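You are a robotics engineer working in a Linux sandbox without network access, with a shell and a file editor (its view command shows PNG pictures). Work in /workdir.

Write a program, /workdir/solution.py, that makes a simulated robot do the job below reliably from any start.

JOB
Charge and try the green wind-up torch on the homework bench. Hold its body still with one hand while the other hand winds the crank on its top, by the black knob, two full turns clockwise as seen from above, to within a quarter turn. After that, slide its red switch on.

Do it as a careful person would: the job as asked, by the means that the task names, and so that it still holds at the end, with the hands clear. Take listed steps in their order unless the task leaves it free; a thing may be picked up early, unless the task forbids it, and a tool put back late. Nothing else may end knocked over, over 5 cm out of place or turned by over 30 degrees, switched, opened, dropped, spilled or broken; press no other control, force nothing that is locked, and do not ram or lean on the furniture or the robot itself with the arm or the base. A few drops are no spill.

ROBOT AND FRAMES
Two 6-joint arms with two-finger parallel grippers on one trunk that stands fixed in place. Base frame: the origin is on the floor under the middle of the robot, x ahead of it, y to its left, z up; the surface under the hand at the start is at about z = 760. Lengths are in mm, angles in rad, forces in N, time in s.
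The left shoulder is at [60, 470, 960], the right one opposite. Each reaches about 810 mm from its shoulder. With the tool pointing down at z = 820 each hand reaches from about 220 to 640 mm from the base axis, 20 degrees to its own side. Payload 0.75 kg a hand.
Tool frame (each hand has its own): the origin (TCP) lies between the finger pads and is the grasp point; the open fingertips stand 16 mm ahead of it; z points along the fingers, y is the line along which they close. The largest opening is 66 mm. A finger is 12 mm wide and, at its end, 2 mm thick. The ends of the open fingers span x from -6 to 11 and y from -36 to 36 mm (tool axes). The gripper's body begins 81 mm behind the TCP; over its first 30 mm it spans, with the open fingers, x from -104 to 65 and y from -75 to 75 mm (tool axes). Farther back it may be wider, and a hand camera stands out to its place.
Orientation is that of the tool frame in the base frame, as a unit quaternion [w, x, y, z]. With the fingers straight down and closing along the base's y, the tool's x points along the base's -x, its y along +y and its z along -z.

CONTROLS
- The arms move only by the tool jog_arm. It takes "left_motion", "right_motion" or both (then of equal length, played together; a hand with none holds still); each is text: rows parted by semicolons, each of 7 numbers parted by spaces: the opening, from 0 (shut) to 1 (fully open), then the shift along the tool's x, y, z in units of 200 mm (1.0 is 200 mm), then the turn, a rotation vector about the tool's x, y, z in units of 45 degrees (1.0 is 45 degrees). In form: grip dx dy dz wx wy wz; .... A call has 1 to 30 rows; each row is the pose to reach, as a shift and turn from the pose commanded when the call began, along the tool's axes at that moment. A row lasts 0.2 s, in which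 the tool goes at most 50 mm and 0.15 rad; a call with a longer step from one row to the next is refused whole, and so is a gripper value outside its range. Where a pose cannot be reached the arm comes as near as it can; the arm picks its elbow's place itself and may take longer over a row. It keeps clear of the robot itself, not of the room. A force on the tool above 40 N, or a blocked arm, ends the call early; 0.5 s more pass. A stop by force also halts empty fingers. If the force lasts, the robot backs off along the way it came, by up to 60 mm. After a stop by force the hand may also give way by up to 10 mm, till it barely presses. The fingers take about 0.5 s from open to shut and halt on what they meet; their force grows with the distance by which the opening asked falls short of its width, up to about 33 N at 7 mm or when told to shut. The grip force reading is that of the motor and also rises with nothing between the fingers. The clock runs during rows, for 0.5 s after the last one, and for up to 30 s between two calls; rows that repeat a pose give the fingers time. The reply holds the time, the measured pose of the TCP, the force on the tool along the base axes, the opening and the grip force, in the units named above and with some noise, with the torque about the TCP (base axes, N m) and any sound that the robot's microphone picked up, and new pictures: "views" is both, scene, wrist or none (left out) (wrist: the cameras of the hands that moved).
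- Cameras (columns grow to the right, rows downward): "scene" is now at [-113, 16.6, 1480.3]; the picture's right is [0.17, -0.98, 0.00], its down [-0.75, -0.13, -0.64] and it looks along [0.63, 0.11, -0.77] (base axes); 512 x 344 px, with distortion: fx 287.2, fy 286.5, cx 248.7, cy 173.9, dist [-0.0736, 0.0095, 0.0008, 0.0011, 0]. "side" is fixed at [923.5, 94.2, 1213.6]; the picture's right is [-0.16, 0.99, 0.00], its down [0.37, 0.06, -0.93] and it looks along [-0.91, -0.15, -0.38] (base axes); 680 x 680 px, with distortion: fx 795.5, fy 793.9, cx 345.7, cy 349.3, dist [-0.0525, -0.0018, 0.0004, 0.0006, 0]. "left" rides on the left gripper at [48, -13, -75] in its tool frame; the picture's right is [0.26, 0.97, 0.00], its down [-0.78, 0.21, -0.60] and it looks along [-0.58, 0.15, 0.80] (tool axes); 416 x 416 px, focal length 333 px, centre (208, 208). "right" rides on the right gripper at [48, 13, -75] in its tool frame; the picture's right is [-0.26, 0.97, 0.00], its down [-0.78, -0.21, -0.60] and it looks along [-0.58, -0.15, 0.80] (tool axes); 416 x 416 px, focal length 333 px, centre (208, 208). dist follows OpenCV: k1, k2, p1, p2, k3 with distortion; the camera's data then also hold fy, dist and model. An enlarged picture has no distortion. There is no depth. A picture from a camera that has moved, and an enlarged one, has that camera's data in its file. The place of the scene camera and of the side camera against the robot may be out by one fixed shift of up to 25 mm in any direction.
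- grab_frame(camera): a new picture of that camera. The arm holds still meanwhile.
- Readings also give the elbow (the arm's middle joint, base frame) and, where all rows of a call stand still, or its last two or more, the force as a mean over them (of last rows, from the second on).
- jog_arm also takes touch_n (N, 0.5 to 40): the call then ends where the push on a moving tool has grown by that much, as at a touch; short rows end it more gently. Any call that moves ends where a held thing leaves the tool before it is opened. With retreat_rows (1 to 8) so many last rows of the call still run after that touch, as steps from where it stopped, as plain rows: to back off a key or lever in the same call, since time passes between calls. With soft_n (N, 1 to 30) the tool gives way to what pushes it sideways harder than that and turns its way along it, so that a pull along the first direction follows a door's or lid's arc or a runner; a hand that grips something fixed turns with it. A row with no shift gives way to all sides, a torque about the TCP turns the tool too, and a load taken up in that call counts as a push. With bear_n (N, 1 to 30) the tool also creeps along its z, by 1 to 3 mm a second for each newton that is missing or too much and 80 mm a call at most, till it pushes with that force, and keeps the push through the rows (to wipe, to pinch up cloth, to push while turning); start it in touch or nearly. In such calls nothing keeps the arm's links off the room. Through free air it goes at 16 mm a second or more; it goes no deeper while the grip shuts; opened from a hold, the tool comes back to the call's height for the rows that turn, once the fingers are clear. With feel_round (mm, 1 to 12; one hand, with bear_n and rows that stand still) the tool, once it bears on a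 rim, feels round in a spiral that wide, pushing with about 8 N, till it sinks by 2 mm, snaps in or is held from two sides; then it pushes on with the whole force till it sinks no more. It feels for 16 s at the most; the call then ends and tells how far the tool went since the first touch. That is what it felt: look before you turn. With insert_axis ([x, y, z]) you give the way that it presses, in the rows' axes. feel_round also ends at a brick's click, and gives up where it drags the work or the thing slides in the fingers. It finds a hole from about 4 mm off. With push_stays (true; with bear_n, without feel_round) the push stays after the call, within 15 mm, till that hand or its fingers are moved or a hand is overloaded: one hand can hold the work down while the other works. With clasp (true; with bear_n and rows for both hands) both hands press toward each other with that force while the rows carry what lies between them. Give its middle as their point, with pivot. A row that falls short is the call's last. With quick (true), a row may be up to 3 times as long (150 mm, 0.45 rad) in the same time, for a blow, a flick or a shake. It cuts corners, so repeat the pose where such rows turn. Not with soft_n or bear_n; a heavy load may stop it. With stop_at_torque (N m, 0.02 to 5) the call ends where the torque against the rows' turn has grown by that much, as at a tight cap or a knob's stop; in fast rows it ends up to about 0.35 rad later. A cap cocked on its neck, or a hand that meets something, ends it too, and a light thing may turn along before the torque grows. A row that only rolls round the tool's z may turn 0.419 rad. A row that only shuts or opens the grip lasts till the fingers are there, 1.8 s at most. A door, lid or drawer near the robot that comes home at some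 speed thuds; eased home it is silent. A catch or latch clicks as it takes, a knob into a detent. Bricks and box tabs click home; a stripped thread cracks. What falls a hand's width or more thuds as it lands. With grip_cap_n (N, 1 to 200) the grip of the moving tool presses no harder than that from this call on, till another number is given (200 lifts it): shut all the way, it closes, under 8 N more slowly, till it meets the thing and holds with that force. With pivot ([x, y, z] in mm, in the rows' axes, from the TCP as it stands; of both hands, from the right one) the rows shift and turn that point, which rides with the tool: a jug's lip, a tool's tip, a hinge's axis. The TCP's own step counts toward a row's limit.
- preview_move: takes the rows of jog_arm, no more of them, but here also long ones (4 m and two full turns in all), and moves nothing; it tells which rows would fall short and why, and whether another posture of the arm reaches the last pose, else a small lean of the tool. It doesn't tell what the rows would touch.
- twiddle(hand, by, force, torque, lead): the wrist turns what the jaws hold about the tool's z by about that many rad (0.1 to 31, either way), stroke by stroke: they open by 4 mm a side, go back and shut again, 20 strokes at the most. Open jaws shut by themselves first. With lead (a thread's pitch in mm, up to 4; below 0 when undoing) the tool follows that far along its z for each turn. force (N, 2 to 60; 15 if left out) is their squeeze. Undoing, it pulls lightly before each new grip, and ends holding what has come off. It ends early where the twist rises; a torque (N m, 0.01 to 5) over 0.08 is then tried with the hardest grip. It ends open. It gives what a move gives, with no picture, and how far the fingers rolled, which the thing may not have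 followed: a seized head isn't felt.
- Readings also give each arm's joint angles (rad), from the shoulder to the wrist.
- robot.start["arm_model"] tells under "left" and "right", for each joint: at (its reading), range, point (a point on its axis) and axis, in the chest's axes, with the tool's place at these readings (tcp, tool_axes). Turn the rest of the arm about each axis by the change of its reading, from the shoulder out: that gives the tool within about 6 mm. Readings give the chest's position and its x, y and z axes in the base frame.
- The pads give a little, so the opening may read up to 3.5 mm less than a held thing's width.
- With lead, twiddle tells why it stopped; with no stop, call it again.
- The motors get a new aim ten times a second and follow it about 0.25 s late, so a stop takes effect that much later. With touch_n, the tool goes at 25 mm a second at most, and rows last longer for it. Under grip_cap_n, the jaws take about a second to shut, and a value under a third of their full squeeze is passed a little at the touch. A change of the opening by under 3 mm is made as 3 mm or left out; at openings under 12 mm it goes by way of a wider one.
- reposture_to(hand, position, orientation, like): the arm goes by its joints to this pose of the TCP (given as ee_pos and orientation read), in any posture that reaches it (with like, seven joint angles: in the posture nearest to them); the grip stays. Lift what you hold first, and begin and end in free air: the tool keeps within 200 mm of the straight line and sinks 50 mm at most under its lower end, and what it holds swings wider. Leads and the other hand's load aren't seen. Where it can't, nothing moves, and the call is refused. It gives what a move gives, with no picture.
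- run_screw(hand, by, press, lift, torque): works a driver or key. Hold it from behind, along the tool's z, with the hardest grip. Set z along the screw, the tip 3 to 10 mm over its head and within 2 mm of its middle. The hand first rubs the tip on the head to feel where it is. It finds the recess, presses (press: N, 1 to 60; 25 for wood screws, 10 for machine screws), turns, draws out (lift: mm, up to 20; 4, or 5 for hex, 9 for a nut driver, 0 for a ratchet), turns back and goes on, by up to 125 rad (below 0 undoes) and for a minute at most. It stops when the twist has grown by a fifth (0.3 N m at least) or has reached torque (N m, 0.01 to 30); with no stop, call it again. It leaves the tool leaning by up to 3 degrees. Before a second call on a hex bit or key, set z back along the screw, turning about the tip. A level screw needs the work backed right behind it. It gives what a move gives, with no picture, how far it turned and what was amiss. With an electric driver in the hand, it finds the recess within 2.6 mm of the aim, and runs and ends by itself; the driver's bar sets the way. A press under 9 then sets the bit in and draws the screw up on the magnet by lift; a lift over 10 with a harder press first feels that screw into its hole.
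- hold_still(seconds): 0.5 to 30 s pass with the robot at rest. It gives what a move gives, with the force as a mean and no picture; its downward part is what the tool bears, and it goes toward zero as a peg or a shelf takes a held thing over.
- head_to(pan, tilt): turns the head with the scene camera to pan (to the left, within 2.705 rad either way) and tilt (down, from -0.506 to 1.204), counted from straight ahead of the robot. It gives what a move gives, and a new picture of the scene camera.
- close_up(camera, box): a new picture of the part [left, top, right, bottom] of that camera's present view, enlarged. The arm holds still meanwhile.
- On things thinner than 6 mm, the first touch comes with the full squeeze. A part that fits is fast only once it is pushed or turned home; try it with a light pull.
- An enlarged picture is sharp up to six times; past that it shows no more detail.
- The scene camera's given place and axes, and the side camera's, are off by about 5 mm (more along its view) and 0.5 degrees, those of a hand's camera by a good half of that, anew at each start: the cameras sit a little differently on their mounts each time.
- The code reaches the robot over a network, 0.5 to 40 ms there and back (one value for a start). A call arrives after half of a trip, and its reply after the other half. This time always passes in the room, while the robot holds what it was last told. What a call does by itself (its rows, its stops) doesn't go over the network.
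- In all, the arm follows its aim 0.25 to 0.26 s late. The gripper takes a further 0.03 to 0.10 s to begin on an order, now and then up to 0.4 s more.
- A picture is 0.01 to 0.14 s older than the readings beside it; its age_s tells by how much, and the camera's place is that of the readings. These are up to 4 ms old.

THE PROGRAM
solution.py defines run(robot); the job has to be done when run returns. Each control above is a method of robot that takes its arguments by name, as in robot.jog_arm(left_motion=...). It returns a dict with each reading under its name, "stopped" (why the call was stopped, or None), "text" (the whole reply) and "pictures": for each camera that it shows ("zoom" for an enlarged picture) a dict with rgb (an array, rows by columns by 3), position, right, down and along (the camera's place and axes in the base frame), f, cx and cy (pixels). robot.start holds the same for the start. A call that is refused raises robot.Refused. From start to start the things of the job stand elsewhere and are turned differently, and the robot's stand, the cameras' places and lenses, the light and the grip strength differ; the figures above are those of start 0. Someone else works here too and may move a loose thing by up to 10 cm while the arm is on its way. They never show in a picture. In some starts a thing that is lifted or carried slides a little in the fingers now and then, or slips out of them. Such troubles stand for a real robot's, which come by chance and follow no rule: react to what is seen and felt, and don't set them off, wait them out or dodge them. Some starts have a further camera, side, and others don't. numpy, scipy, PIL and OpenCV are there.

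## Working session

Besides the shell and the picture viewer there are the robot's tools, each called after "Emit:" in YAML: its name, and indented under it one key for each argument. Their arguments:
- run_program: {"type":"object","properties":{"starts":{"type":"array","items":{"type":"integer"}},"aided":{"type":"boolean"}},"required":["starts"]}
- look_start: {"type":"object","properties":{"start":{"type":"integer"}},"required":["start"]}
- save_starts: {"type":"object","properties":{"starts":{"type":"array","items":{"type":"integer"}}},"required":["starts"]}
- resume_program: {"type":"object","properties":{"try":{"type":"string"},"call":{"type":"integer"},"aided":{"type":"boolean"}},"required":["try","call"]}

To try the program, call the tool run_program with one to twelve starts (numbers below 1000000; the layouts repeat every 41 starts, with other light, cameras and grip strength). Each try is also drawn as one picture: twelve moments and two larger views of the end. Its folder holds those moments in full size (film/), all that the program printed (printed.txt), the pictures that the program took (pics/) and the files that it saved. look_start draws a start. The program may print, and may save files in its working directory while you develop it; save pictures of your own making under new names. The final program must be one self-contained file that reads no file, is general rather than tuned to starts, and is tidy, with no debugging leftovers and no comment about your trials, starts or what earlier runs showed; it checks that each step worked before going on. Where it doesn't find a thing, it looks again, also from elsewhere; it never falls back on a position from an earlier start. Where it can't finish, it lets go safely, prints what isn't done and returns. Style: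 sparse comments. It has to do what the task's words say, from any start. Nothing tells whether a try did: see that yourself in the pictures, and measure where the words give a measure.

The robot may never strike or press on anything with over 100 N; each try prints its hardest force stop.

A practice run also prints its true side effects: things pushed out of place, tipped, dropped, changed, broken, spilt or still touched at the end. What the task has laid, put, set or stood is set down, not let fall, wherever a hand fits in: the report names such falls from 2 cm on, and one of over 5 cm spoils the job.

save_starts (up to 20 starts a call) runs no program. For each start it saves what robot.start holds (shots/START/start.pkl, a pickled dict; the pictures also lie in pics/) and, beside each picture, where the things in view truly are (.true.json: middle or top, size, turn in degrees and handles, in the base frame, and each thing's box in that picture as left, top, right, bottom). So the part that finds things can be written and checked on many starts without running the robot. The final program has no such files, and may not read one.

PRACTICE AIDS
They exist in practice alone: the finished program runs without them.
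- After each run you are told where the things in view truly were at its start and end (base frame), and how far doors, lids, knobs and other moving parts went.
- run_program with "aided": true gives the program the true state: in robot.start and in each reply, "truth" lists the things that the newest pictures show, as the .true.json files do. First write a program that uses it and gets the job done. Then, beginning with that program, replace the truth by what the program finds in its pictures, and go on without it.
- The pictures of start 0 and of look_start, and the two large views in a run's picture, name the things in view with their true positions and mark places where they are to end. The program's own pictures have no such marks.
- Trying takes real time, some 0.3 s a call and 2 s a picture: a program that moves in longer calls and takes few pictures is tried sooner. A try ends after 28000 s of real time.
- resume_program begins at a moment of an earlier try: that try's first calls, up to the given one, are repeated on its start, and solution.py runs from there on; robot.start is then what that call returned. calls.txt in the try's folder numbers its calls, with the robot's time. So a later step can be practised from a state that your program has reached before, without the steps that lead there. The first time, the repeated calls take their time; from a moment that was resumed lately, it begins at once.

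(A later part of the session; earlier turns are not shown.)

View /workdir/runs/046_start87/film.png

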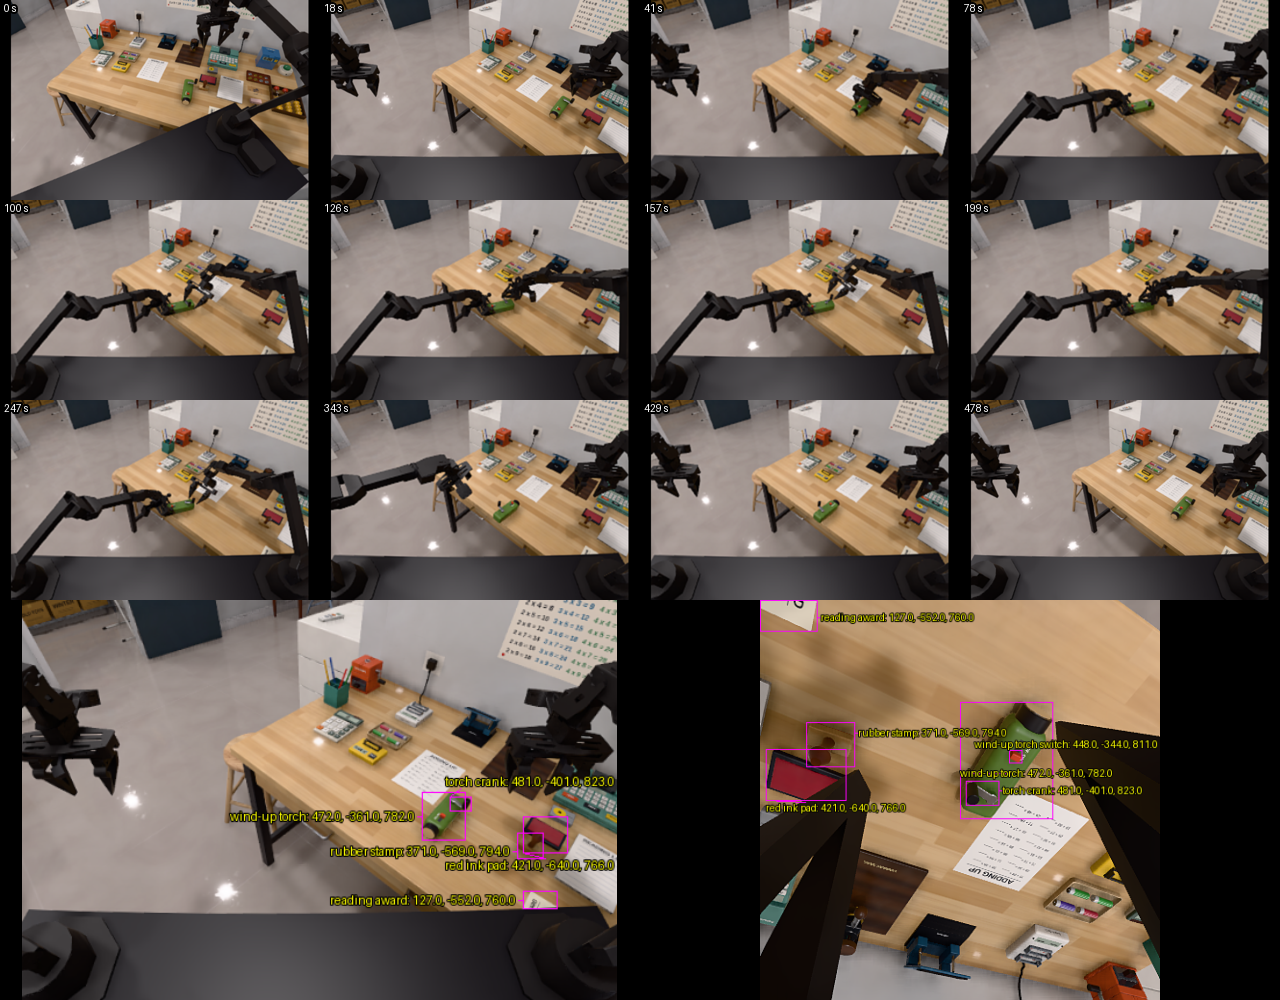

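```bash
cd /workdir && wc -l src/*.py && cat src/10_geometry.py src/20_vision.py
```

```text
  207 src/10_geometry.py
  313 src/20_vision.py
  224 src/25_plan.py
  218 src/30_arms.py
  361 src/40_job.py
 1323 total
"""Wind the torch's crank two turns clockwise while holding its body, then slide its switch on.

Lengths are in mm, angles in rad. Poses are 4 x 4 matrices. The torch's frame lies on the bench
under its middle, with x from the lens to the crank end.
"""
import itertools

import cv2
import numpy as np
from scipy.spatial import ConvexHull
from scipy.spatial.transform import Rotation

BENCH = 760.0
HANDS = {"left": -1, "right": 1}
OTHER = {"left": "right", "right": "left"}
rad = np.radians


class Unfinished(Exception):
    """The job cannot be carried on."""


class Setback(Exception):
    """A step has failed in a way that letting go and starting afresh may mend."""


# ---------------------------------------------------------------- poses

def turn(x=0.0, y=0.0, z=0.0):
    return Rotation.from_rotvec([x, y, z]).as_matrix()


def rotvec(matrix):
    return Rotation.from_matrix(matrix[:3, :3]).as_rotvec()


def pose(rotation=np.eye(3), position=(0, 0, 0)):
    result = np.eye(4)
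    result[:3, :3], result[:3, 3] = rotation, position
    return result


def raised(frame, height):
    return pose(position=(0, 0, height)) @ frame


def apply(frame, points):
    return np.asarray(points) @ np.swapaxes(frame[..., :3, :3], -1, -2) + frame[..., None, :3, 3]


def lying(x, y, yaw):
    """The frame, or a stack of frames, of something flat on the bench."""
    frame = np.tile(np.eye(4), np.broadcast(x, y, yaw).shape + (1, 1))
    frame[..., 0, 0] = frame[..., 1, 1] = np.cos(yaw)
    frame[..., 0, 1], frame[..., 1, 0] = -np.sin(yaw), np.sin(yaw)
    frame[..., 0, 3], frame[..., 1, 3], frame[..., 2, 3] = x, y, BENCH
    return frame


def heading(frame):
    return np.arctan2(frame[..., 1, 0], frame[..., 0, 0])


def levelled(frame):
    return lying(frame[0, 3], frame[1, 3], heading(frame))


def wrap(angle):
    return (angle + np.pi) % (2 * np.pi) - np.pi


def apart(a, b):
    return np.linalg.norm(a[:3, 3] - b[:3, 3]), np.linalg.norm(rotvec(a[:3, :3].T @ b[:3, :3]))


def steps_needed(a, b, step, angle):
    return max(1, int(np.ceil(max(np.array(apart(a, b)) / [step, angle]))))


def line(a, b, count):
    """Evenly spaced poses after a, up to b."""
    way, spin = b[:3, 3] - a[:3, 3], rotvec(a[:3, :3].T @ b[:3, :3])
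    return [pose(a[:3, :3] @ turn(*(spin * s)), a[:3, 3] + way * s) for s in np.arange(1, count + 1) / count]


# ---------------------------------------------------------------- arm kinematics

SHOULDER = np.array([60.0, -470.0, 960.0])
UPPER_ARM, ELBOW_BEND, FOREARM, WRIST = 305.85, 0.196, 300.0, 199.7


def forward(hand, q):
    swing = turn(z=q[0])
    forearm = swing @ turn(y=q[1] + q[2])
    tool = forearm @ turn(z=q[3]) @ turn(y=q[4]) @ turn(z=q[5])
    elbow = SHOULDER * [1, HANDS[hand], 1] + UPPER_ARM * (swing @ turn(y=q[1] + ELBOW_BEND))[:, 2]
    return pose(tool, elbow + FOREARM * forearm[:, 2] + WRIST * tool[:, 2])


def inverse(hand, tool):
    """Joint angles for a pose or a stack of poses, elbow up and wrist bent down."""
    tool = np.asarray(tool)
    x, y, z = np.moveaxis(tool[..., :3, 3] - WRIST * tool[..., :3, 2] - SHOULDER * [1, HANDS[hand], 1], -1, 0)
    swing, chord, span = np.arctan2(y, x), np.arctan2(np.hypot(x, y), z), np.sqrt(x * x + y * y + z * z)
    upper = chord - np.arccos(np.clip((UPPER_ARM**2 + span**2 - FOREARM**2) / (2 * UPPER_ARM * span), -1, 1))
    lower = chord + np.arccos(np.clip((FOREARM**2 + span**2 - UPPER_ARM**2) / (2 * FOREARM * span), -1, 1))
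    along = np.stack([np.cos(swing) * np.sin(lower), np.sin(swing) * np.sin(lower), np.cos(lower)], -1)
    across = np.stack([-np.sin(swing), np.cos(swing), 0 * swing], -1)
    m = np.stack([np.cross(across, along), across, along], -2) @ tool[..., :3, :3]
    return np.stack([swing, upper - ELBOW_BEND, lower - upper + ELBOW_BEND, np.arctan2(m[..., 1, 2], m[..., 0, 2]),
                     np.arccos(np.clip(m[..., 2, 2], -1, 1)), np.arctan2(m[..., 2, 1], -m[..., 2, 0])], -1)


def jacobian(hand, q, point):
    """The way (m/rad) that each joint moves a point given in the tool's frame."""
    moves = np.array([apply(forward(hand, q + step), point)[0] for step in 0.001 * np.eye(6)])
    return (moves - apply(forward(hand, q), point)).T


def joint_room(q):
    """Roughly the angle left before a joint's end, the stretched arm or the straight wrist."""
    q = np.moveaxis(q, -1, 0)
    return np.min([1.7 - abs(q[0]), 1.17 - q[1], 0.4 * (q[2] - 0.55), 2.9 - q[2], 0.7 * (2.95 - abs(q[3])),
                   0.7 * (q[4] - 0.15), 2.12 - q[4], 0.7 * (2.95 - abs(q[5]))], 0)


# ---------------------------------------------------------------- shapes

def ball(count):
    k = np.arange(count) + 0.5
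    z = 1 - 2 * k / count
    return np.c_[np.sqrt(1 - z * z) * np.cos(2.4 * k), np.sqrt(1 - z * z) * np.sin(2.4 * k), z]


def corners(*spans):
    return np.array(list(itertools.product(*spans)), float)


def rounded_box(centre, half, radius, count):
    """Surface points, each with its normal."""
    normals = ball(count)
    return np.stack([centre + np.sign(normals) * (np.array(half) - radius) + radius * normals, normals])


def cylinder(radius, low, high, rounding):
    normals = ball(600)
    outward = normals * [1, 1, 0] / np.linalg.norm(normals[:, :2], axis=1, keepdims=True)
    heights = np.where(normals[:, 2:] > 0, high - rounding, low + rounding)
    return np.stack([outward * (radius - rounding) + heights * [0, 0, 1] + rounding * normals, normals])


def moved(frame, shape):
    return np.stack([apply(frame, shape[0]), shape[1] @ frame[:3, :3].T])


BODY_WIDTH, BODY_TOP = 55.0, 45.0
PIVOT, THROW, KNOB_WIDTH, KNOB_TOP = np.array([38.5, 0.0, 0.0]), 35.0, 16.0, 88.0
SWITCH, SWITCH_HALF, SWITCH_TRAVEL = np.array([-43.8, -4.0, 50.7]), (4.0, 6.9, 5.9), 14.0
SHAPES = {"body": rounded_box((8.5, 0, 22.5), (74.9, 27.3, 22.4), 12.0, 1500),
          "head": moved(pose(turn(y=np.pi / 2), (0, 0, 22.5)), cylinder(21.1, -83.7, -64.0, 1.0)),
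          "switch": rounded_box(SWITCH, SWITCH_HALF, 2.0, 300),
          "knob": moved(pose(position=(THROW, 0, 0)), cylinder(KNOB_WIDTH / 2, 60.0, KNOB_TOP, 1.0)),
          "lever": rounded_box((16, 0, 57), (22, 5.5, 2), 0.5, 60),
          "hub": cylinder(8.0, 55.0, 59.0, 0.5)}


def knob_at(crank):
    return PIVOT + THROW * np.array([np.cos(crank), np.sin(crank), 0])


def part_frame(name, crank, slide):
    if name in ("knob", "lever", "hub"):
        return pose(turn(z=crank), PIVOT)
    return pose(position=(slide * (name == "switch"), 0, 0))


def torch_parts(frame, crank, slide):
    return {name: moved(frame @ part_frame(name, crank, slide), shape) for name, shape in SHAPES.items()}


PAD = np.array([4.0, 0.0, 10.0])
HAND_BLOCKS = [corners((-30, 30), (-77, 77), (-106, -81)), corners((-35, 35), (-35, 35), (-230, -100)),
               corners((45, 65), (-23, 23), (-92, -70)),
               np.array([[x, y, z] for x, z in ((-104, -108), (-93, -92), (-30, -110), (-61, -142)) for y in (-23, 23)])]


def finger(side, gap):
    outline = np.array([[-0.9, -0.4, 15.5], [8.9, -0.4, 15.5], [-0.9, 1.1, 15.5], [8.9, 1.1, 15.5],
                        [-20.9, 5.0, -40.5], [24.0, 5.0, -40.5], [-17.0, 28.4, -40.5], [19.2, 28.4, -40.5]])
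    return (outline + [0, gap / 2, 0]) * [1, side, 1]


def finger_root(side, gap):
    return (corners((-24, 28), (5, 27), (-81, -40)) + [0, gap / 2, 0]) * [1, side, 1]


def hand_parts(gap):
    return [part(side, gap) for part in (finger, finger_root) for side in (-1, 1)] + HAND_BLOCKS


def grip_pose(point, pointing, tilt, pad=PAD):
    """Tool pose with the pads at the point, the fingers tilted towards a direction and the camera above them."""
    rotation = turn(z=pointing) @ turn(y=np.pi - tilt) @ turn(z=np.pi)
    return pose(rotation, np.asarray(point) - rotation @ pad)



# ---------------------------------------------------------------- pictures

def is_green(c):
    return (c[..., 1] > 1.05 * c[..., 0] + 2) & (c[..., 1] > 1.3 * c[..., 2]) & (c[..., 1] > 25)


def is_red(c):
    return (c[..., 0] > 1.9 * c[..., 1] + 10) & (c[..., 0] > 1.9 * c[..., 2]) & (c[..., 0] > 60)


def is_wood(c):
    r, g, b = np.moveaxis(c, -1, 0)
    return (r > 1.08 * g) & (r < 1.65 * g) & (g > 1.16 * b) & (g < 2.6 * b) & (r > 65)


def is_black(c):
    return (c.max(-1) < 75) & ~is_green(c)


def is_grey(c):
    return (c.max(-1) - c.min(-1) < 10 + 0.2 * c.max(-1)) & ~is_green(c)


def is_dull(c):
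    return is_black(c) | is_grey(c) & (c.max(-1) < 140)


# For each colour: its test, the channel weights that set it off, and the least step at an edge.
GREEN, RED = (is_green, (-1.0, 1.3, -0.3), 16), (is_red, (1.0, -1.0, 0.0), 30)
BLACK, METAL = (is_dull, (-0.6, -0.6, 0.9), 18), (is_grey, (-0.3, -0.7, 1.0), 16)
FINGER = (is_black, (-0.5, -0.5, 0.0), 25)
# For each part: its colour, and the parts that may lie in front of it.
LOOKS = {"body": (GREEN, ("head", "switch", "knob", "lever", "hub")), "switch": (RED, ("knob", "lever", "hub")),
         "head": (BLACK, ("body", "switch", "knob")), "knob": (BLACK, ()), "lever": (METAL, ("knob", "hub"))}


class View:
    """An undistorted picture, its camera, and the pixels that the robot's hands hide."""

    def __init__(self, picture):
        rgb = np.ascontiguousarray(picture["rgb"])
        self.focal = np.array([picture["f"], picture.get("fy") or picture["f"]])
        self.centre = np.array([picture["cx"], picture["cy"]])
        if picture.get("dist") is not None:
            matrix = np.array([[self.focal[0], 0, self.centre[0]], [0, self.focal[1], self.centre[1]], [0, 0, 1]])
            rgb = cv2.undistort(rgb, matrix, np.array(picture["dist"], float))
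        self.rgb = rgb.astype(np.float32)
        axes = np.array([picture["right"], picture["down"], picture["along"]]).T
        self.camera = pose(Rotation.from_matrix(axes).as_matrix(), picture["position"])
        self.hidden = np.zeros(rgb.shape[:2], bool)

    def depth(self, points):
        return (points - self.camera[:3, 3]) @ self.camera[:3, 2]

    def project(self, points):
        local = (points - self.camera[:3, 3]) @ self.camera[:3, :3]
        return local[..., :2] / np.maximum(local[..., 2:], 5.0) * self.focal + self.centre

    def ground(self, pixel, height):
        ray = self.camera[:3, :3] @ np.append((pixel - self.centre) / self.focal, 1)
        return self.camera[:3, 3] + ray * (height - self.camera[2, 3]) / min(ray[2], -1e-3)

    def sample(self, pixels, image=None, outside=0):
        image = self.rgb if image is None else image.astype(np.float32)
        maps = np.clip(pixels, -9, 9999).astype(np.float32)
        return cv2.remap(image, maps[..., 0], maps[..., 1], cv2.INTER_LINEAR, borderValue=(outside,) * 3)

    def region(self, points, grow=0):
        mask = np.zeros(self.hidden.shape, np.uint8)
        if (self.depth(points) > 5).any():
            hull = cv2.convexHull(np.round(self.project(points)).astype(np.int32))
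            cv2.fillConvexPoly(mask, hull, 1)
            if grow >= 1:
                cv2.polylines(mask, [hull], True, 1, 2 * int(min(grow, 60)))
        return mask > 0

    def hide(self, points, margin):
        self.hidden |= self.region(points, margin * self.focal[0] / max(self.depth(points).mean(), 40))

    def facing(self, shape):
        """A glossy part's points without the sides seen at a grazing angle, which mirror the bench."""
        points, normals = shape
        sight = self.camera[:3, 3] - points
        return points[(normals[:, 2] > 0) | ((sight * normals).sum(1) > 0.25 * np.linalg.norm(sight, axis=1))]

    def outline(self, points, spacing):
        """Points along a convex part's silhouette, with their pixels and outward normals."""
        points = points[self.depth(points) > 15]
        if len(points) < 4:
            return np.zeros((0, 3)), np.zeros((0, 2)), np.zeros((0, 2))
        order = cv2.convexHull(self.project(points).astype(np.float32), returnPoints=False)[:, 0]
        ring = points[np.append(order, order[0])]
        pixels, depth = self.project(ring), self.depth(ring)
        sides = np.diff(pixels, axis=0)
        lengths = np.linalg.norm(sides, axis=1) + 1e-9
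        ends = np.cumsum(lengths)
        marks = np.arange(spacing / 2, ends[-1], spacing)
        i = np.searchsorted(ends, marks)
        share = 1 - (ends[i] - marks) / lengths[i]
        share = share / depth[i + 1] / (share / depth[i + 1] + (1 - share) / depth[i])
        spots = ring[i] + share[:, None] * (ring[i + 1] - ring[i])
        return spots, self.project(spots), sides[i][:, ::-1] * [1, -1] / lengths[i, None]

    def edges(self, points, colour, reach, spacing, covered, grain=1.0):
        """Where a part's silhouette really runs: model points, found pixels, normals, and how many were sought."""
        spots, pixels, normals = self.outline(points, spacing)
        if len(spots):
            free = self.sample(pixels[:, None] + np.array([-3, 0, 3])[:, None] * normals[:, None], covered, 1).max(1) == 0
            spots, pixels, normals = spots[free], pixels[free], normals[free]
        if not len(spots):
            return spots, pixels, normals, 0
        test, weights, least = colour
        steps = np.arange(-reach - 4, reach + 4.1, 0.5)
        places = pixels[:, None] + grain * steps[:, None] * normals[:, None]
        colours, blocked = self.sample(places), self.sample(places, self.hidden, 1) > 0
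        level, inside = colours @ np.array(weights), test(colours)
        drop = level[:, :-6] - level[:, 6:]
        least = least * np.clip(np.maximum(colours[:, :-16], colours[:, 16:]).sum(-1) / 350, 0.4, 1)
        beyond = ~inside[:, 14:-2] & ~inside[:, 16:] | (level[:, 2:-14] - level[:, 14:-2] > 1.6 * least)
        fits = inside[:, :-16] & inside[:, 2:-14] & beyond & (drop[:, 5:-5] > least)
        fits &= ~blocked[:, :-16] & ~blocked[:, 16:]
        score = fits * drop[:, 5:-5] * (1 - 0.3 * abs(steps[8:-8]) / reach)
        window = score.argmax(1)[:, None] + np.arange(11)
        peak = np.take_along_axis(drop, window, 1)
        peak = np.maximum(peak - 0.6 * peak.max(1, keepdims=True), 0) + 1e-9
        offset = grain * (peak * steps[window + 3]).sum(1) / peak.sum(1)
        found = score.max(1) > 0
        return spots[found], (pixels + offset[:, None] * normals)[found], normals[found], len(spots)


def solve(misfit, start, mean, spread, scale):
    """Robust least squares with a Gaussian prior; gives the values, their covariance and the last misfits."""
    values = np.array(start, float)
    for _ in range(4):
        errors = misfit(values)
        slope = np.stack([(misfit(values + 0.01 * step) - errors) / 0.01 for step in np.eye(len(values))], 1)
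        weights = 1 / (1 + (errors / scale) ** 2) / max(scale, 1.0) ** 2
        normal = slope.T @ (slope * weights[:, None]) + np.diag(1 / spread**2)
        values -= np.linalg.solve(normal, slope.T @ (errors * weights) + (values - mean) / spread**2)
    return values, np.linalg.inv(normal), misfit(values)


def mount_offset(view, tool, gap):
    """How far a hand's camera sits off its nominal place (tool axes), from the outline of the open fingers."""
    fingers = [finger(side, gap) for side in (-1, 1)]
    covered = np.zeros(view.hidden.shape, bool)
    covered[int(0.8 * len(covered)):] = True
    best, best_count = None, 0
    for start in ((0, 0, 0), (2, 0, 3), (-2, 0, -3), (0, 3, 0), (0, -3, 0)):
        offset = np.array(start, float)
        for reach in (16, 9, 5, 3):
            found = [view.edges(apply(tool, f - offset), FINGER, reach, 5, covered) for f in fingers]
            spots, pixels, normals = (np.concatenate([f[k] for f in found]) for k in range(3))
            spots = spots + tool[:3, :3] @ offset

            def misfit(values):
                return ((view.project(spots - tool[:3, :3] @ values) - pixels) * normals).sum(1)

            offset, _, errors = solve(misfit, offset, 0, np.full(3, 3.0), max(reach / 4, 0.7))
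        count = (abs(errors) < 1).sum()
        if count > max(best_count, 0.45 * sum(f[3] for f in found)) and abs(offset).max() < 12:
            best, best_count = offset, count
    return best


class Sighting:
    """The torch as one picture shows it: its frame, the crank's angle and the switch's travel."""

    def __init__(self, frame, crank, slide):
        self.frame, self.crank, self.slide = frame, crank, slide
        self.matched, self.sought = dict.fromkeys(LOOKS, 0), dict.fromkeys(LOOKS, 0)
        self.doubt = np.full(8, np.inf)
        self.green_inside, self.green_around = 0.0, 1.0

    def shows(self, part, least, share):
        return self.matched[part] >= max(least, share * self.sought[part])

    def shows_crank(self):
        return self.matched["knob"] + self.matched["lever"] >= 10 and self.doubt[6] < 5

    def sound(self):
        colour_fits = self.green_inside > 0.55 and self.green_around < 0.15
        share = 0.3 if sum(self.matched.values()) > 0.5 * sum(self.sought.values()) else 0.45
        return self.shows("body", 18, share) and colour_fits and self.doubt[:2].max() < 2


def fit_outline(view, guess, slack, reaches):
    """Fit the torch's silhouettes to a picture.

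    slack: how far the guess may be off in height (mm), tilt and crank angle (degrees) and switch travel (mm).
    """
    middle = np.array([0.0, 0.0, 35.0])
    anchor = apply(guess.frame, middle)[0]
    spread = np.array([25, 25, slack[0], slack[1], slack[1], 12, min(slack[2], 20), slack[3]], float)
    pixels_per_mm = view.focal[0] / max(view.depth(apply(guess.frame, (8.5, 0, 22.5))[0]), 60)
    grain = max(1.0, pixels_per_mm / 1.5)

    def state(v):
        rotation = guess.frame[:3, :3] @ turn(*rad(v[3:6]))
        frame = pose(rotation, anchor + guess.frame[:3, :3] @ v[:3] - rotation @ middle)
        return frame, guess.crank + rad(v[6]), guess.slide + v[7]

    def place(name, frame, crank, slide):
        return frame @ part_frame(name, crank, slide)

    values = np.zeros(8)
    for reach in reaches:
        now = state(values)
        parts, found = torch_parts(*now), {}
        regions = {name: view.region(shape[0], 2) for name, shape in parts.items()}
        for name, (colour, covers) in LOOKS.items():
            covered = np.any([view.hidden] + [regions[other] for other in covers], 0)
            sampling = (6, covered, grain) if name == "body" else (4, covered)
            spots, *edges = view.edges(view.facing(parts[name]), colour, reach, *sampling)
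            found[name] = apply(np.linalg.inv(place(name, *now)), spots), *edges

        def misfit(v):
            trial = state(v)
            return np.concatenate([((view.project(apply(place(name, *trial), spots)) - pixels) * normals).sum(1)
                                   for name, (spots, pixels, normals, _) in found.items()])

        values, covariance, errors = solve(misfit, values, 0, spread, max(reach / 4, 0.8))
    result = Sighting(*state(values))
    result.doubt = np.sqrt(np.diag(covariance))
    close = abs(errors) < max(1.8, 0.7 * pixels_per_mm)
    for name, hits in zip(found, np.split(close, np.cumsum([len(f[0]) for f in found.values()]))):
        result.matched[name], result.sought[name] = int(hits.sum()), found[name][3]
    bare = ~np.any([view.hidden] + [regions[other] for other in LOOKS["body"][1]], 0)
    inside = bare & view.region(view.facing(parts["body"]))
    around = bare & view.region(parts["body"][0], 9) & ~view.region(parts["body"][0], 3)
    result.green_inside, result.green_around = (is_green(view.rgb[m]).sum() / max(m.sum(), 1) for m in (inside, around))
    return result


def rough_frames(view, near, reach, yaws, slide):
    """The likeliest flat poses of the torch near a place, by matching its silhouette in a plan view."""
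    cell, height, half = 2.5, BENCH + 35, 56
    more = int(reach / cell)
    seen = ~view.hidden * 1.0
    green, black, red = (test(view.rgb) * seen for test in (is_green, is_black, is_red))
    evidence = {"body": green - 0.8 * (seen - green) + 0.5 * black, "switch": 4 * red - green, "head": 0.6 * black - green}
    axis = np.arange(-half - more, half + more + 1) * cell
    grid = np.stack(np.broadcast_arrays(near[0] + axis[None], near[1] + axis[:, None], height), -1)
    plans = {name: view.sample(view.project(grid), image) for name, image in evidence.items()}
    eye, results = view.camera[:3, 3], []
    for yaw in yaws:
        parts, shapes = torch_parts(lying(near[0], near[1], yaw), 0, slide), {}
        for name in evidence:
            rays = parts[name][0] - eye
            plan = (eye + rays * (height - eye[2]) / np.minimum(rays[:, 2:], -10))[:, :2] - near[:2]
            hull = cv2.convexHull(np.round(plan / cell + half).astype(np.int32))
            shapes[name] = cv2.fillConvexPoly(np.zeros((2 * half + 1,) * 2, np.float32), hull, 1)
        shapes["head"] *= 1 - shapes["body"]
        shapes["body"] *= 1 - shapes["switch"]
        score = sum(cv2.matchTemplate(plans[name], shapes[name], cv2.TM_CCORR) for name in evidence)
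        _, value, _, (i, j) = cv2.minMaxLoc(score)
        results.append((value, lying(near[0] + (i - more) * cell, near[1] + (j - more) * cell, yaw)))
    return [frame for _, frame in sorted(results, key=lambda r: -r[0])]


def rough_crank(view, frame, angles):
    """The angle at which the picture best shows a bare lever and a black knob."""
    lever = corners(np.linspace(11, 27, 6), (-2.5, 0, 2.5), (59,))
    knob = corners(THROW + np.array([-4, 0, 4]), (-4, 0, 4), (76, 82, 88))
    coloured = is_green(view.rgb) | is_wood(view.rgb)
    bare = np.where(view.hidden, 0.5, ~coloured)
    black = np.where(view.hidden, 0.5, 0.5 * is_dull(view.rgb) + 0.5 * ~coloured)
    frames = np.array([frame @ pose(turn(z=a), PIVOT) for a in angles])
    score = sum(view.sample(view.project(apply(frames, dots)), image, 0.5).mean(1)
                for dots, image in ((lever, bare), (knob, black)))
    offsets = wrap(angles - angles[score.argmax()])
    return angles[score.argmax()] + offsets[(score >= score.max() - 0.03) & (abs(offsets) < 0.4)].mean()


def rough_slide(view, frame):
    """The travel at which the picture best shows the red switch."""
    travels = np.arange(-3, SWITCH_TRAVEL + 3.1, 0.5)
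    top = SWITCH + corners((-3, -1, 1, 3), (-4, 0, 4), (SWITCH_HALF[2],))
    score = view.sample(view.project(apply(frame, top + travels[:, None, None] * [1, 0, 0])), is_red(view.rgb)).mean(1)
    return travels[score >= score.max() - 0.05].mean()


def search(view, guess, reach, yaws, slack):
    """Find the torch around a guess; None if no pose there matches the picture."""
    first = rough_frames(view, guess.frame[:3, 3], reach, heading(guess.frame) + yaws, guess.slide)
    starts = [first[0]] + [f for f in first if abs(wrap(heading(f) - heading(first[0]))) > 2][:1]
    starts = [rough_frames(view, f[:3, 3], 20, heading(f) + rad(np.arange(-8, 9, 4)), guess.slide)[0] for f in starts]
    cranks = guess.crank + rad(np.arange(-slack[2], slack[2] + 1, 4))
    best = None
    for frame in starts + [guess.frame]:
        seen = Sighting(frame, guess.crank, guess.slide)
        for reaches in ((14, 8, 5), (8, 5, 3, 3)):
            crank = rough_crank(view, seen.frame, cranks) if slack[2] > 20 else guess.crank
            slide = rough_slide(view, seen.frame) if slack[3] > 3 else guess.slide
            seen = fit_outline(view, Sighting(seen.frame, crank, slide), slack, reaches)
        if seen.sound() and (best is None or sum(seen.matched.values()) > sum(best.matched.values())):
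            best = seen
    return best


def green_places(view):
    """Bench positions of the green patches that are large enough to be the torch, largest first."""
    green = cv2.morphologyEx(is_green(view.rgb).astype(np.uint8), cv2.MORPH_CLOSE, np.ones((3, 3), np.uint8))
    _, _, stats, centres = cv2.connectedComponentsWithStats(green)
    places = []
    for area, centre in zip(stats[1:, cv2.CC_STAT_AREA], centres[1:]):
        place = view.ground(centre, BENCH + 30)
        size = area * (view.depth(place) / view.focal[0]) ** 2
        if 1200 < size < 25000 and np.hypot(*place[:2]) < 1100:
            places.append((size, place))
    return [place for _, place in sorted(places, key=lambda p: -p[0])]
```

```bash
cd /workdir && cat src/25_plan.py src/30_arms.py
```

```text
# ---------------------------------------------------------------- where and how to take the torch

HOVER, LOW_HOVER = 100.0, 38.0
FRONT_GRIP = grip_pose((-36, 0, 22), 0, rad(40))
REAR_GRIP = grip_pose((62, 0, 22), np.pi, rad(40))
KNOB_PAD = PAD - [1.5, 0, 1.3]
SWITCH_FACE = SWITCH[0] - SWITCH_HALF[0]


def knob_grip(crank, yaw=0.0):
    return grip_pose(knob_at(crank) + [0, 0, 76], np.pi + yaw, rad(40), KNOB_PAD)


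def thumb(travel, height=0.0):
    """Shut fingers with their leading edge at the switch and their lowest corner at a height over the body."""
    tip = SWITCH_FACE + travel, SWITCH[1], BODY_TOP + height + 4
    return grip_pose(tip, 0, rad(25), np.array([8.9, 0, 15.5]))


def above(grip, height):
    """A pose over a grip on the body; at the crank end it lies back, behind the crank."""
    x = apply(grip, PAD)[0, 0]
    return pose(position=((74 - x) * (x > 30), 0, height)) @ grip


def vantage(grip):
    """A pose above a grip from which the hand's camera sees the torch between the fingers."""
    sight = grip[:3, :3] @ [44, 0, -85]
    back = sight[:2] * min(HOVER / sight[2], 110 / np.linalg.norm(sight[:2]))
    return pose(position=(*back, HOVER)) @ grip


def reach_room(hand, frames, poses):
    """The least joint room over some poses on the torch, going on from the first, for each place of the torch."""
    angles = inverse(hand, frames[:, None] @ np.array(poses))
    return joint_room(angles[:, :1] + wrap(angles - angles[:, :1])).min(1)


def front_hand(frame):
    return "right" if heading(frame) > 0 else "left"


def comfort(frames, wound):
    """How well the arms can do what is left of the job, for each place of the torch."""
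    def rooms(front, rear):
        knob = [np.max([reach_room(rear, frames, [knob_grip(crank), knob_grip(crank, yaw)]) for yaw in rad([-20, 20])], 0)
                for crank in rad(np.arange(0, 360, 45))]
        winding = [reach_room(front, frames, [FRONT_GRIP, vantage(FRONT_GRIP)]),
                   reach_room(rear, frames, [vantage(REAR_GRIP)])] + knob
        switching = [reach_room(rear, frames, [REAR_GRIP, vantage(REAR_GRIP)]),
                     reach_room(front, frames, [vantage(FRONT_GRIP), thumb(-8), thumb(SWITCH_TRAVEL + 4)])]
        return np.min(winding, 0), np.min(switching, 0)

    room = np.where(heading(frames) > 0, rooms("right", "left"), rooms("left", "right"))
    winding, switching = np.minimum(room, 0.24) + 2 * np.minimum(room - 0.15, 0)
    # A place that serves only for winding costs one more carry.
    return switching if wound else np.clip(switching, winding - 0.15, winding)


YAWS = rad([15, 45, 60, 70, 80, 90, 100, 110, 120, 135, 165])
PLACES = lying(*corners(range(330, 531, 10), range(-180, 181, 15), np.r_[YAWS, -YAWS]).T)
COMFORT = {wound: comfort(PLACES, wound) for wound in (False, True)}
LEAST_COMFORT, NEAR_HOME = -0.25, 200.0


def plan_stroke(hand, torch, crank, most):
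    """Hand poses for a long stroke that the arm has room for. The knob doesn't spin, so the hand turns with it."""
    strokes = []
    for length in np.unique(np.minimum(rad([20, 30, 40, 50, 60]), most)):
        for first in np.arange(length - rad(35), rad(35.1), rad(5)):
            poses = [knob_grip(crank - gone, first - gone) for gone in np.linspace(0, length, 7)]
            room = reach_room(hand, torch[None], poses)[0]
            strokes.append((length + 8 * min(room, 0.18) + room - 0.1 * abs(first - length / 2), poses))
    return max(strokes, key=lambda stroke: stroke[0])[1]


def crank_under(grip):
    """The crank angle that brings the knob to a hand's pads."""
    x, y, _ = apply(grip, KNOB_PAD)[0] - PIVOT
    return np.arctan2(y, x)


def misses_crank(grip, crank, margin=7.0):
    """Whether the open hand can come down to a grip without meeting the crank."""
    parts = torch_parts(np.eye(4), crank, 0)
    dots = np.vstack([parts["knob"][0, ::10], parts["hub"][0, ::20], parts["lever"][0]])
    way = [grip, above(grip, 2 * LOW_HOVER)] + line(grip, above(grip, LOW_HOVER), 4)
    local = apply(np.linalg.inv(way), dots).reshape(-1, 3)
    faces = [ConvexHull(part).equations for part in hand_parts(66)]
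    return all((local @ f[:, :3].T + f[:, 3]).max(1).min() > margin for f in faces)


def carrying_grips(crank):
    grips = [grip_pose((x, 0, 22), pointing, rad(tilt)) for x in (-42, -30, -15, 0, 43, 50, 60)
             for pointing in (0, np.pi) for tilt in (*range(-40, 41, 10), 45)]
    return [grip for grip in grips if misses_crank(grip, crank)]


class Bench:
    """A plan of the bench top from the scene camera: distances to its edge, to paper and to standing things."""
    CELL = 5.0
    SLAB = 22.0  # The slab's front face looks like so much more of its top.

    def __init__(self, view, sighting):
        self.origin, self.landmark = np.array([100.0, -900.0]), sighting.frame[:2, 3]
        x, y = np.meshgrid(np.arange(170) * self.CELL, np.arange(360) * self.CELL)
        pixels = view.project(np.stack([x + self.origin[0], y + self.origin[1], np.full(x.shape, BENCH)], -1))
        parts = torch_parts(sighting.frame, sighting.crank, 0).values()
        own = view.sample(pixels, np.any([view.region(shape[0], 4) for shape in parts], 0)) > 0
        colours = view.sample(pixels)
        wood, light = is_wood(colours), colours.sum(-1)
        usual = np.median(light[wood])
        nearby = (self.distance(own) < 220) | (np.hypot(x + self.origin[0] - 450, y + self.origin[1]) < 420)
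        lit = self.patches((wood & nearby & (light > 0.8 * usual)) | own, 7)
        top = self.filled([np.vstack([c for c in lit if cv2.contourArea(c) > 300])], x.shape)
        white = (colours.min(-1) > 0.3 * usual) & (colours[..., 2] > 0.8 * colours[..., 0])
        paper = self.filled([c for c in self.patches(white, 1) if cv2.contourArea(c) > 120], x.shape)
        self.to_edge = self.distance(~top) - self.distance(top) - self.SLAB
        self.to_paper = self.distance(paper)
        flat = wood | own | white | (light > 1.1 * usual) | (self.to_paper < 8)
        self.to_things = self.distance(~flat & (self.to_edge > 0))

    def align(self, torch):
        """Shift the plan, once, to where a hand's camera places the torch, which it does better than the head's."""
        if self.landmark is not None:
            self.origin, self.landmark = self.origin + torch[:2, 3] - self.landmark, None

    @staticmethod
    def patches(mask, least):
        mask = cv2.morphologyEx(mask.astype(np.uint8), cv2.MORPH_OPEN, np.ones((least, least), np.uint8))
        return cv2.findContours(mask, cv2.RETR_EXTERNAL, cv2.CHAIN_APPROX_SIMPLE)[0]

    @staticmethod
    def filled(contours, shape):
        mask = np.zeros(shape, np.uint8)
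        for contour in contours:
            cv2.fillConvexPoly(mask, cv2.convexHull(contour), 1)
        return mask > 0

    def distance(self, mask):
        return self.CELL * np.minimum(cv2.distanceTransform((~mask).astype(np.uint8), cv2.DIST_L2, 5), 200)

    def lack(self, plan, frames, points, wanted):
        """By how much the worst of some points falls short of a wanted distance, for each frame."""
        cells = np.round((apply(frames, points)[..., :2] - self.origin) / self.CELL).astype(int)
        i, j = np.moveaxis(np.clip(cells, 0, np.array(plan.shape[::-1]) - 1), -1, 0)
        return np.maximum(wanted - plan[j, i], 0).max(-1)

    def hazard(self, frames):
        """The cost of the torch lying at these places."""
        axis = corners(np.linspace(-60, 60, 5), (0,), (0,))
        return (0.002 * self.lack(self.to_edge, frames, np.zeros((1, 3)), 85)
                + 0.02 * self.lack(self.to_edge, frames, np.zeros((1, 3)), 62)
                + 0.005 * self.lack(self.to_edge, frames, axis, 25)
                + 0.01 * self.lack(self.to_things, frames, axis, 50))

    def crowding(self, frames, grips):
        """The cost of the hand's low parts coming near standing things or the robot's deck."""
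        parts = hand_parts(66)
        dots = np.vstack([(part[:, None] + part[None]).reshape(-1, 3) / 2 for part in parts])
        dots = np.unique(np.round(np.vstack([apply(grip, dots) for grip in grips]) / 15), axis=0) * 15
        dots = dots[dots[:, 2] < 100]
        deck = np.maximum(205 - apply(frames, dots)[..., 0], 0).max(-1)
        return 0.004 * self.lack(self.to_things, frames, dots, 30) + 0.01 * deck

    def drawback(self, frames):
        """The cost of working on the torch at these places."""
        on_paper = self.lack(self.to_paper, frames, corners(np.linspace(-70, 70, 5), (0,), (0,)), 45)
        return self.hazard(frames) + 0.002 * on_paper + self.crowding(frames, [FRONT_GRIP, REAR_GRIP])


def way_between(start, goals, shares):
    """Frames on the straight way from the start to a goal, or to each of a stack of goals."""
    x, y = (start[k, 3] + (goals[..., k, 3, None] - start[k, 3]) * shares for k in (0, 1))
    return lying(x, y, heading(start) + wrap(heading(goals) - heading(start))[..., None] * shares)


def upright_room(frames):
    grips = [grip_pose((0, 0, 22), pointing, 0) for pointing in (0, np.pi)]
    return np.minimum(np.max([reach_room(hand, frames, [grip]) for hand in HANDS for grip in grips], 0), 0.25)


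def straying(frames, home):
    return np.linalg.norm(frames[..., :2, 3] - home[:2, 3], axis=-1)


def work_goals(bench, torch, home, wound):
    """Good places for the next step or, failing that, for gripping the torch anew, with their worth."""
    fitness, regrip = COMFORT[wound] - bench.drawback(PLACES), upright_room(PLACES)
    stopover = fitness.max() - 0.43 + regrip - bench.hazard(PLACES)
    worth = np.where(regrip > upright_room(torch[None]) + 0.08, np.maximum(fitness, stopover), fitness)
    good = worth > fitness.max() - 0.3
    return PLACES[good], (worth - 0.08 * (straying(PLACES, home) > NEAR_HOME - 20))[good]


def home_goals(bench, home):
    """Places at or near the one where the torch was found, with their worth."""
    x, y, yaw = corners(range(-105, 106, 35), range(-105, 106, 35), rad(np.arange(-180, 180, 30))).T
    goals = lying(home[0, 3] + x, home[1, 3] + y, heading(home) + yaw)
    return goals, -0.001 * np.hypot(x, y) - 0.03 * abs(yaw) - bench.hazard(goals)


def plan_carry(bench, torch, goals, worth, choices):
    """The best of some (hand, grip) choices with its goal, as (score, hand, grip, goal), or None."""
    ways = way_between(torch, goals, np.linspace(0, 1, 7))
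    effort = 0.0001 * straying(goals, torch) + 0.02 * abs(wrap(heading(goals) - heading(torch)))
    worth = worth - effort - bench.hazard(ways).mean(1)
    best = None
    for hand, grip in choices:
        most = min(reach_room(hand, torch[None], [grip, above(grip, HOVER), vantage(grip)])[0], 0.25)
        if most < 0.01:
            continue
        angles = inverse(hand, ways @ grip)
        room = np.minimum(joint_room(angles).min(1), reach_room(hand, goals, [raised(grip, HOVER)]))
        usable = (room > 0.005) & (abs(np.diff(angles, axis=1)).max((1, 2)) < 1.5)
        awkward = 0.25 * ((apply(grip, PAD)[0, 0] - 5) / 50) ** 4 + 0.15 * max(-grip[2, 0], 0)
        score = np.where(usable, worth + np.minimum(room, most) - awkward, -np.inf)
        picks = np.argsort(-score)[:60]
        score = score[picks] - bench.crowding(ways[picks], [grip]).max(1)
        if score.max() > (best[0] if best else -np.inf):
            best = score.max(), hand, grip, goals[picks[score.argmax()]]
    return best


# ---------------------------------------------------------------- arms

# Joint reading minus command while a joint turns up (first row) or down; refined as the arm moves.
LAG = np.array([[-3, -12, -9, -4, -2, -8], [3, 32, 10, 4, 9, 8]]) / 1000
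LAG_RANGE = np.array([10, 22, 16, 16, 16, 16]) / 1000
STIFFNESS = np.array([180, 190, 245, 100, 100, 50])  # N m/rad
DOWN = np.array([0.0, 0.0, -1.0])


class Rig:
    """The robot with its newest readings."""

    def __init__(self, robot):
        self.robot, self.reading = robot, robot.start
        self.arms = {hand: Arm(self, hand) for hand in HANDS}

    def send(self, paths):
        """Command poses as they are, for one arm or both together; False if the robot stopped short."""
        legs = [list(zip([arm.aim] + aims, aims)) for arm, aims in paths.items()]
        counts = np.max([[steps_needed(a, b, 45, 0.14) for a, b in leg] for leg in legs], 0)
        poses = [[p for (a, b), count in zip(leg, counts) for p in line(a, b, count)] for leg in legs]
        for first in range(0, counts.sum(), 30):
            batch = {arm: aims[first:first + 30] for arm, aims in zip(paths, poses)}
            self.reading = self.robot.jog_arm(**{arm.hand + "_motion": arm.rows(aims) for arm, aims in batch.items()})
            for arm, aims in batch.items():
                arm.aim = aims[-1]
            if self.reading["stopped"]:
                # A stop sets the commands of both arms to where they are.
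                for arm in self.arms.values():
                    arm.aim, arm.pushing = arm.read(), np.zeros(6)
            if self.reading["stopped"] or "out of reach" in self.reading["text"]:
                return False
        return True

    def view(self, picture, camera):
        """A picture with its camera where it really is and the hands blanked out."""
        view = View(picture)
        if camera in self.arms:
            arm = self.arms[camera]
            view.camera = arm.tool() @ pose(position=arm.mount) @ np.linalg.inv(arm.read()) @ view.camera
        for hand, arm in self.arms.items():
            parts = hand_parts(arm.gap())
            for points in parts[:4] if hand == camera else parts:
                view.hide(apply(arm.tool(), points), 0.8 if hand == camera else 4)
        return view

    def picture(self, camera):
        return self.robot.grab_frame(camera=camera)["pictures"][camera]

    def scene(self, pan, tilt):
        self.reading = self.robot.head_to(pan=pan, tilt=tilt)
        return self.view(self.reading["pictures"]["scene"], "scene")

    def zoom(self, scene, place):
        half = np.array([60, 40])
        middle = np.clip(scene.project(place), half, np.array(scene.hidden.shape[::-1]) - half)
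        box = [int(value) for value in np.r_[middle - half, middle + half]]
        return self.view(self.robot.close_up(camera="scene", box=box)["pictures"]["zoom"], "scene")


class Arm:
    """One arm. The poses that it takes and gives are where the fingers really are, as far as is known."""

    def __init__(self, rig, hand):
        self.rig, self.hand = rig, hand
        self.aim, self.opening = self.read(), 1.0
        self.lag, self.way = LAG.copy(), np.zeros(6)
        self.pushing, self.stance, self.spot = np.zeros(6), None, None
        self.mount = np.zeros(3)
        self.forget()

    # ---- where the hand is

    def forget(self):
        self.bias, self.twist, self.offset = np.zeros(6), np.eye(3), np.zeros(3)

    def read(self):
        w, x, y, z = self.rig.reading[self.hand + "_orientation"]
        return pose(Rotation.from_quat([x, y, z, w]).as_matrix(), self.rig.reading[self.hand + "_ee_pos"])

    def gap(self):
        return self.rig.reading[self.hand + "_finger_gap"]

    def joints(self):
        return inverse(self.hand, self.read())

    def tool(self):
        model = forward(self.hand, self.joints() + self.bias)
        return pose(self.twist @ model[:3, :3], model[:3, 3] + self.offset)

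    def joints_for(self, tool):
        return inverse(self.hand, pose(self.twist.T @ tool[:3, :3], tool[:3, 3] - self.offset)) - self.bias

    def correct(self, tool):
        """Note where the hand really is."""
        model = forward(self.hand, self.joints() + self.bias)
        self.twist, self.offset = tool[:3, :3] @ model[:3, :3].T, tool[:3, 3] - model[:3, 3]

    def calibrate(self, samples):
        """Find the errors of the joint readings from pairs of readings and real poses."""
        def misfit(values):
            models = [forward(self.hand, angles + rad(values[:6])) for angles, _ in samples]
            return np.ravel([np.r_[model[:3, 3] + values[6:] - real[:3, 3], 60 * rotvec(model @ np.linalg.inv(real))]
                             for model, (_, real) in zip(models, samples)])

        tool = self.tool()
        self.bias = rad(solve(misfit, np.zeros(9), 0, np.array([3] + [1.5] * 5 + [50] * 3), 1.5)[0][:6])
        self.correct(tool)

    # ---- commands

    def rows(self, aims):
        steps = np.linalg.inv(self.aim) @ np.array(aims)
        rows = [np.r_[self.opening, step[:3, 3] / 200, rotvec(step) / rad(45)] for step in steps]
        return "; ".join(" ".join(f"{value:.5f}" for value in row) for row in rows)

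    def lead(self, angles, force, point=PAD):
        """How far the joints' commands must lie ahead to exert a force at a point given in the tool's frame."""
        return force @ jacobian(self.hand, angles, point) / STIFFNESS

    def commands(self, path, leads):
        """The poses to command for a path of joint angles, each joint led by its friction and its load."""
        now, command = self.joints(), inverse(self.hand, self.aim) - self.pushing
        self.way, aims = np.zeros(6), []
        for angles, self.pushing in zip(path, leads):
            moving = abs(angles - now) > 0.0015
            self.way = np.where(moving, np.sign(angles - now), self.way)
            now = np.where(moving, angles, now)
            command = np.where(self.way == 0, command, angles - np.where(self.way > 0, *self.lag))
            aims.append(forward(self.hand, command + self.pushing))
        return aims

    def slack(self):
        """The pose to command for staying here with every joint midway in its friction."""
        self.stance, self.spot, self.pushing = self.joints() - self.lag.mean(0), self.read()[:3, 3], np.zeros(6)
        return forward(self.hand, self.stance)

    def brace(self, down, force=np.zeros(3), point=PAD):
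        """The pose to command for staying where the arm went slack, bearing down and exerting a further force."""
        drift = (self.read()[:3, 3] - self.spot) * [1, 1, 0]
        back = -drift * 1.5 / max(1, np.linalg.norm(drift) / 4)
        self.pushing = self.lead(self.stance, down * DOWN + back) + self.lead(self.stance, force, point)
        return forward(self.hand, self.stance + self.pushing)

    # ---- moves

    def drive(self, path, learn=True):
        """Follow joint angles; in free air, learn the friction from how the joints trail."""
        done = self.rig.send({self: self.commands(path, np.zeros((len(path), 6)))})
        if done and learn:
            trailing = np.clip(self.joints() - inverse(self.hand, self.aim), LAG - LAG_RANGE, LAG + LAG_RANGE)
            self.lag = np.where([self.way > 0, self.way < 0], trailing, self.lag)
        return done

    def limber(self):
        """Sway every joint both ways, in free air, to learn its friction and where its command lies."""
        middle, trailing = self.joints(), []
        sway = np.array([0.015, -0.03, 0.04, 0.03, -0.03, -0.03])
        for angles in (middle + sway, middle):
            if not self.drive([angles] * 2, learn=False):
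                return
            trailing.append(self.joints() - inverse(self.hand, self.aim))
        measured = np.where([sway > 0, sway < 0], *trailing)
        shift = (measured - LAG).mean(0)
        excess = shift - np.clip(shift, -LAG_RANGE / 2, LAG_RANGE / 2)
        self.aim = forward(self.hand, inverse(self.hand, self.aim) + excess)
        self.lag = np.clip(measured - excess, LAG - LAG_RANGE, LAG + LAG_RANGE)

    def swing(self, target):
        """Go to a pose joint by joint, through free air."""
        start, end = self.joints(), self.joints_for(target)
        count = int(np.ceil(max(abs(end - start) * [14, 14, 14, 9, 9, 9]))) + 3
        shares = (1 - np.cos(np.pi * np.arange(1, count + 1) / count)) / 2
        return self.drive([start + (end - start) * share for share in shares], learn=False)

    def move(self, target, step=12.0, learn=True):
        path = line(self.tool(), target, steps_needed(self.tool(), target, step, step / 200))
        return self.drive([self.joints_for(p) for p in path], learn)

    def settle(self, target, tolerance=1.5):
        """Take up what friction left over; gives the distance that remains."""
        for _ in range(3):
            distance, angle = apart(self.tool(), target)
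            if distance < tolerance and angle < 0.02 or not self.drive([self.joints_for(target)] * 2):
                break
        return apart(self.tool(), target)[0]

    def lift(self, target):
        """Take a load up to a pose; gives how much higher the hand has to aim for its weight."""
        sag = 0.0
        for _ in range(5):
            done = self.move(raised(target, sag), 6, learn=False)
            lacking = target[2, 3] - self.tool()[2, 3]
            if lacking < 4:
                break
            sag = min(sag + lacking * done, 25)
        return sag

    def grip(self, gap):
        self.opening = gap / 66
        self.rig.send({self: [self.aim] * 3})
        return self.gap()

    def rise(self, height):
        """Go straight up until the fingers are about so high over the bench."""
        for _ in range(2):
            lacking = BENCH + height - self.tool()[2, 3]
            if lacking > 8:
                self.move(raised(self.tool(), lacking), 15)

    def park(self):
        place = pose(turn(y=np.pi), (300, -380 * HANDS[self.hand], 1080))
        for _ in range(2):
            if apart(self.tool(), place)[0] > 70:
                self.rise(130)
                self.swing(place)
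```

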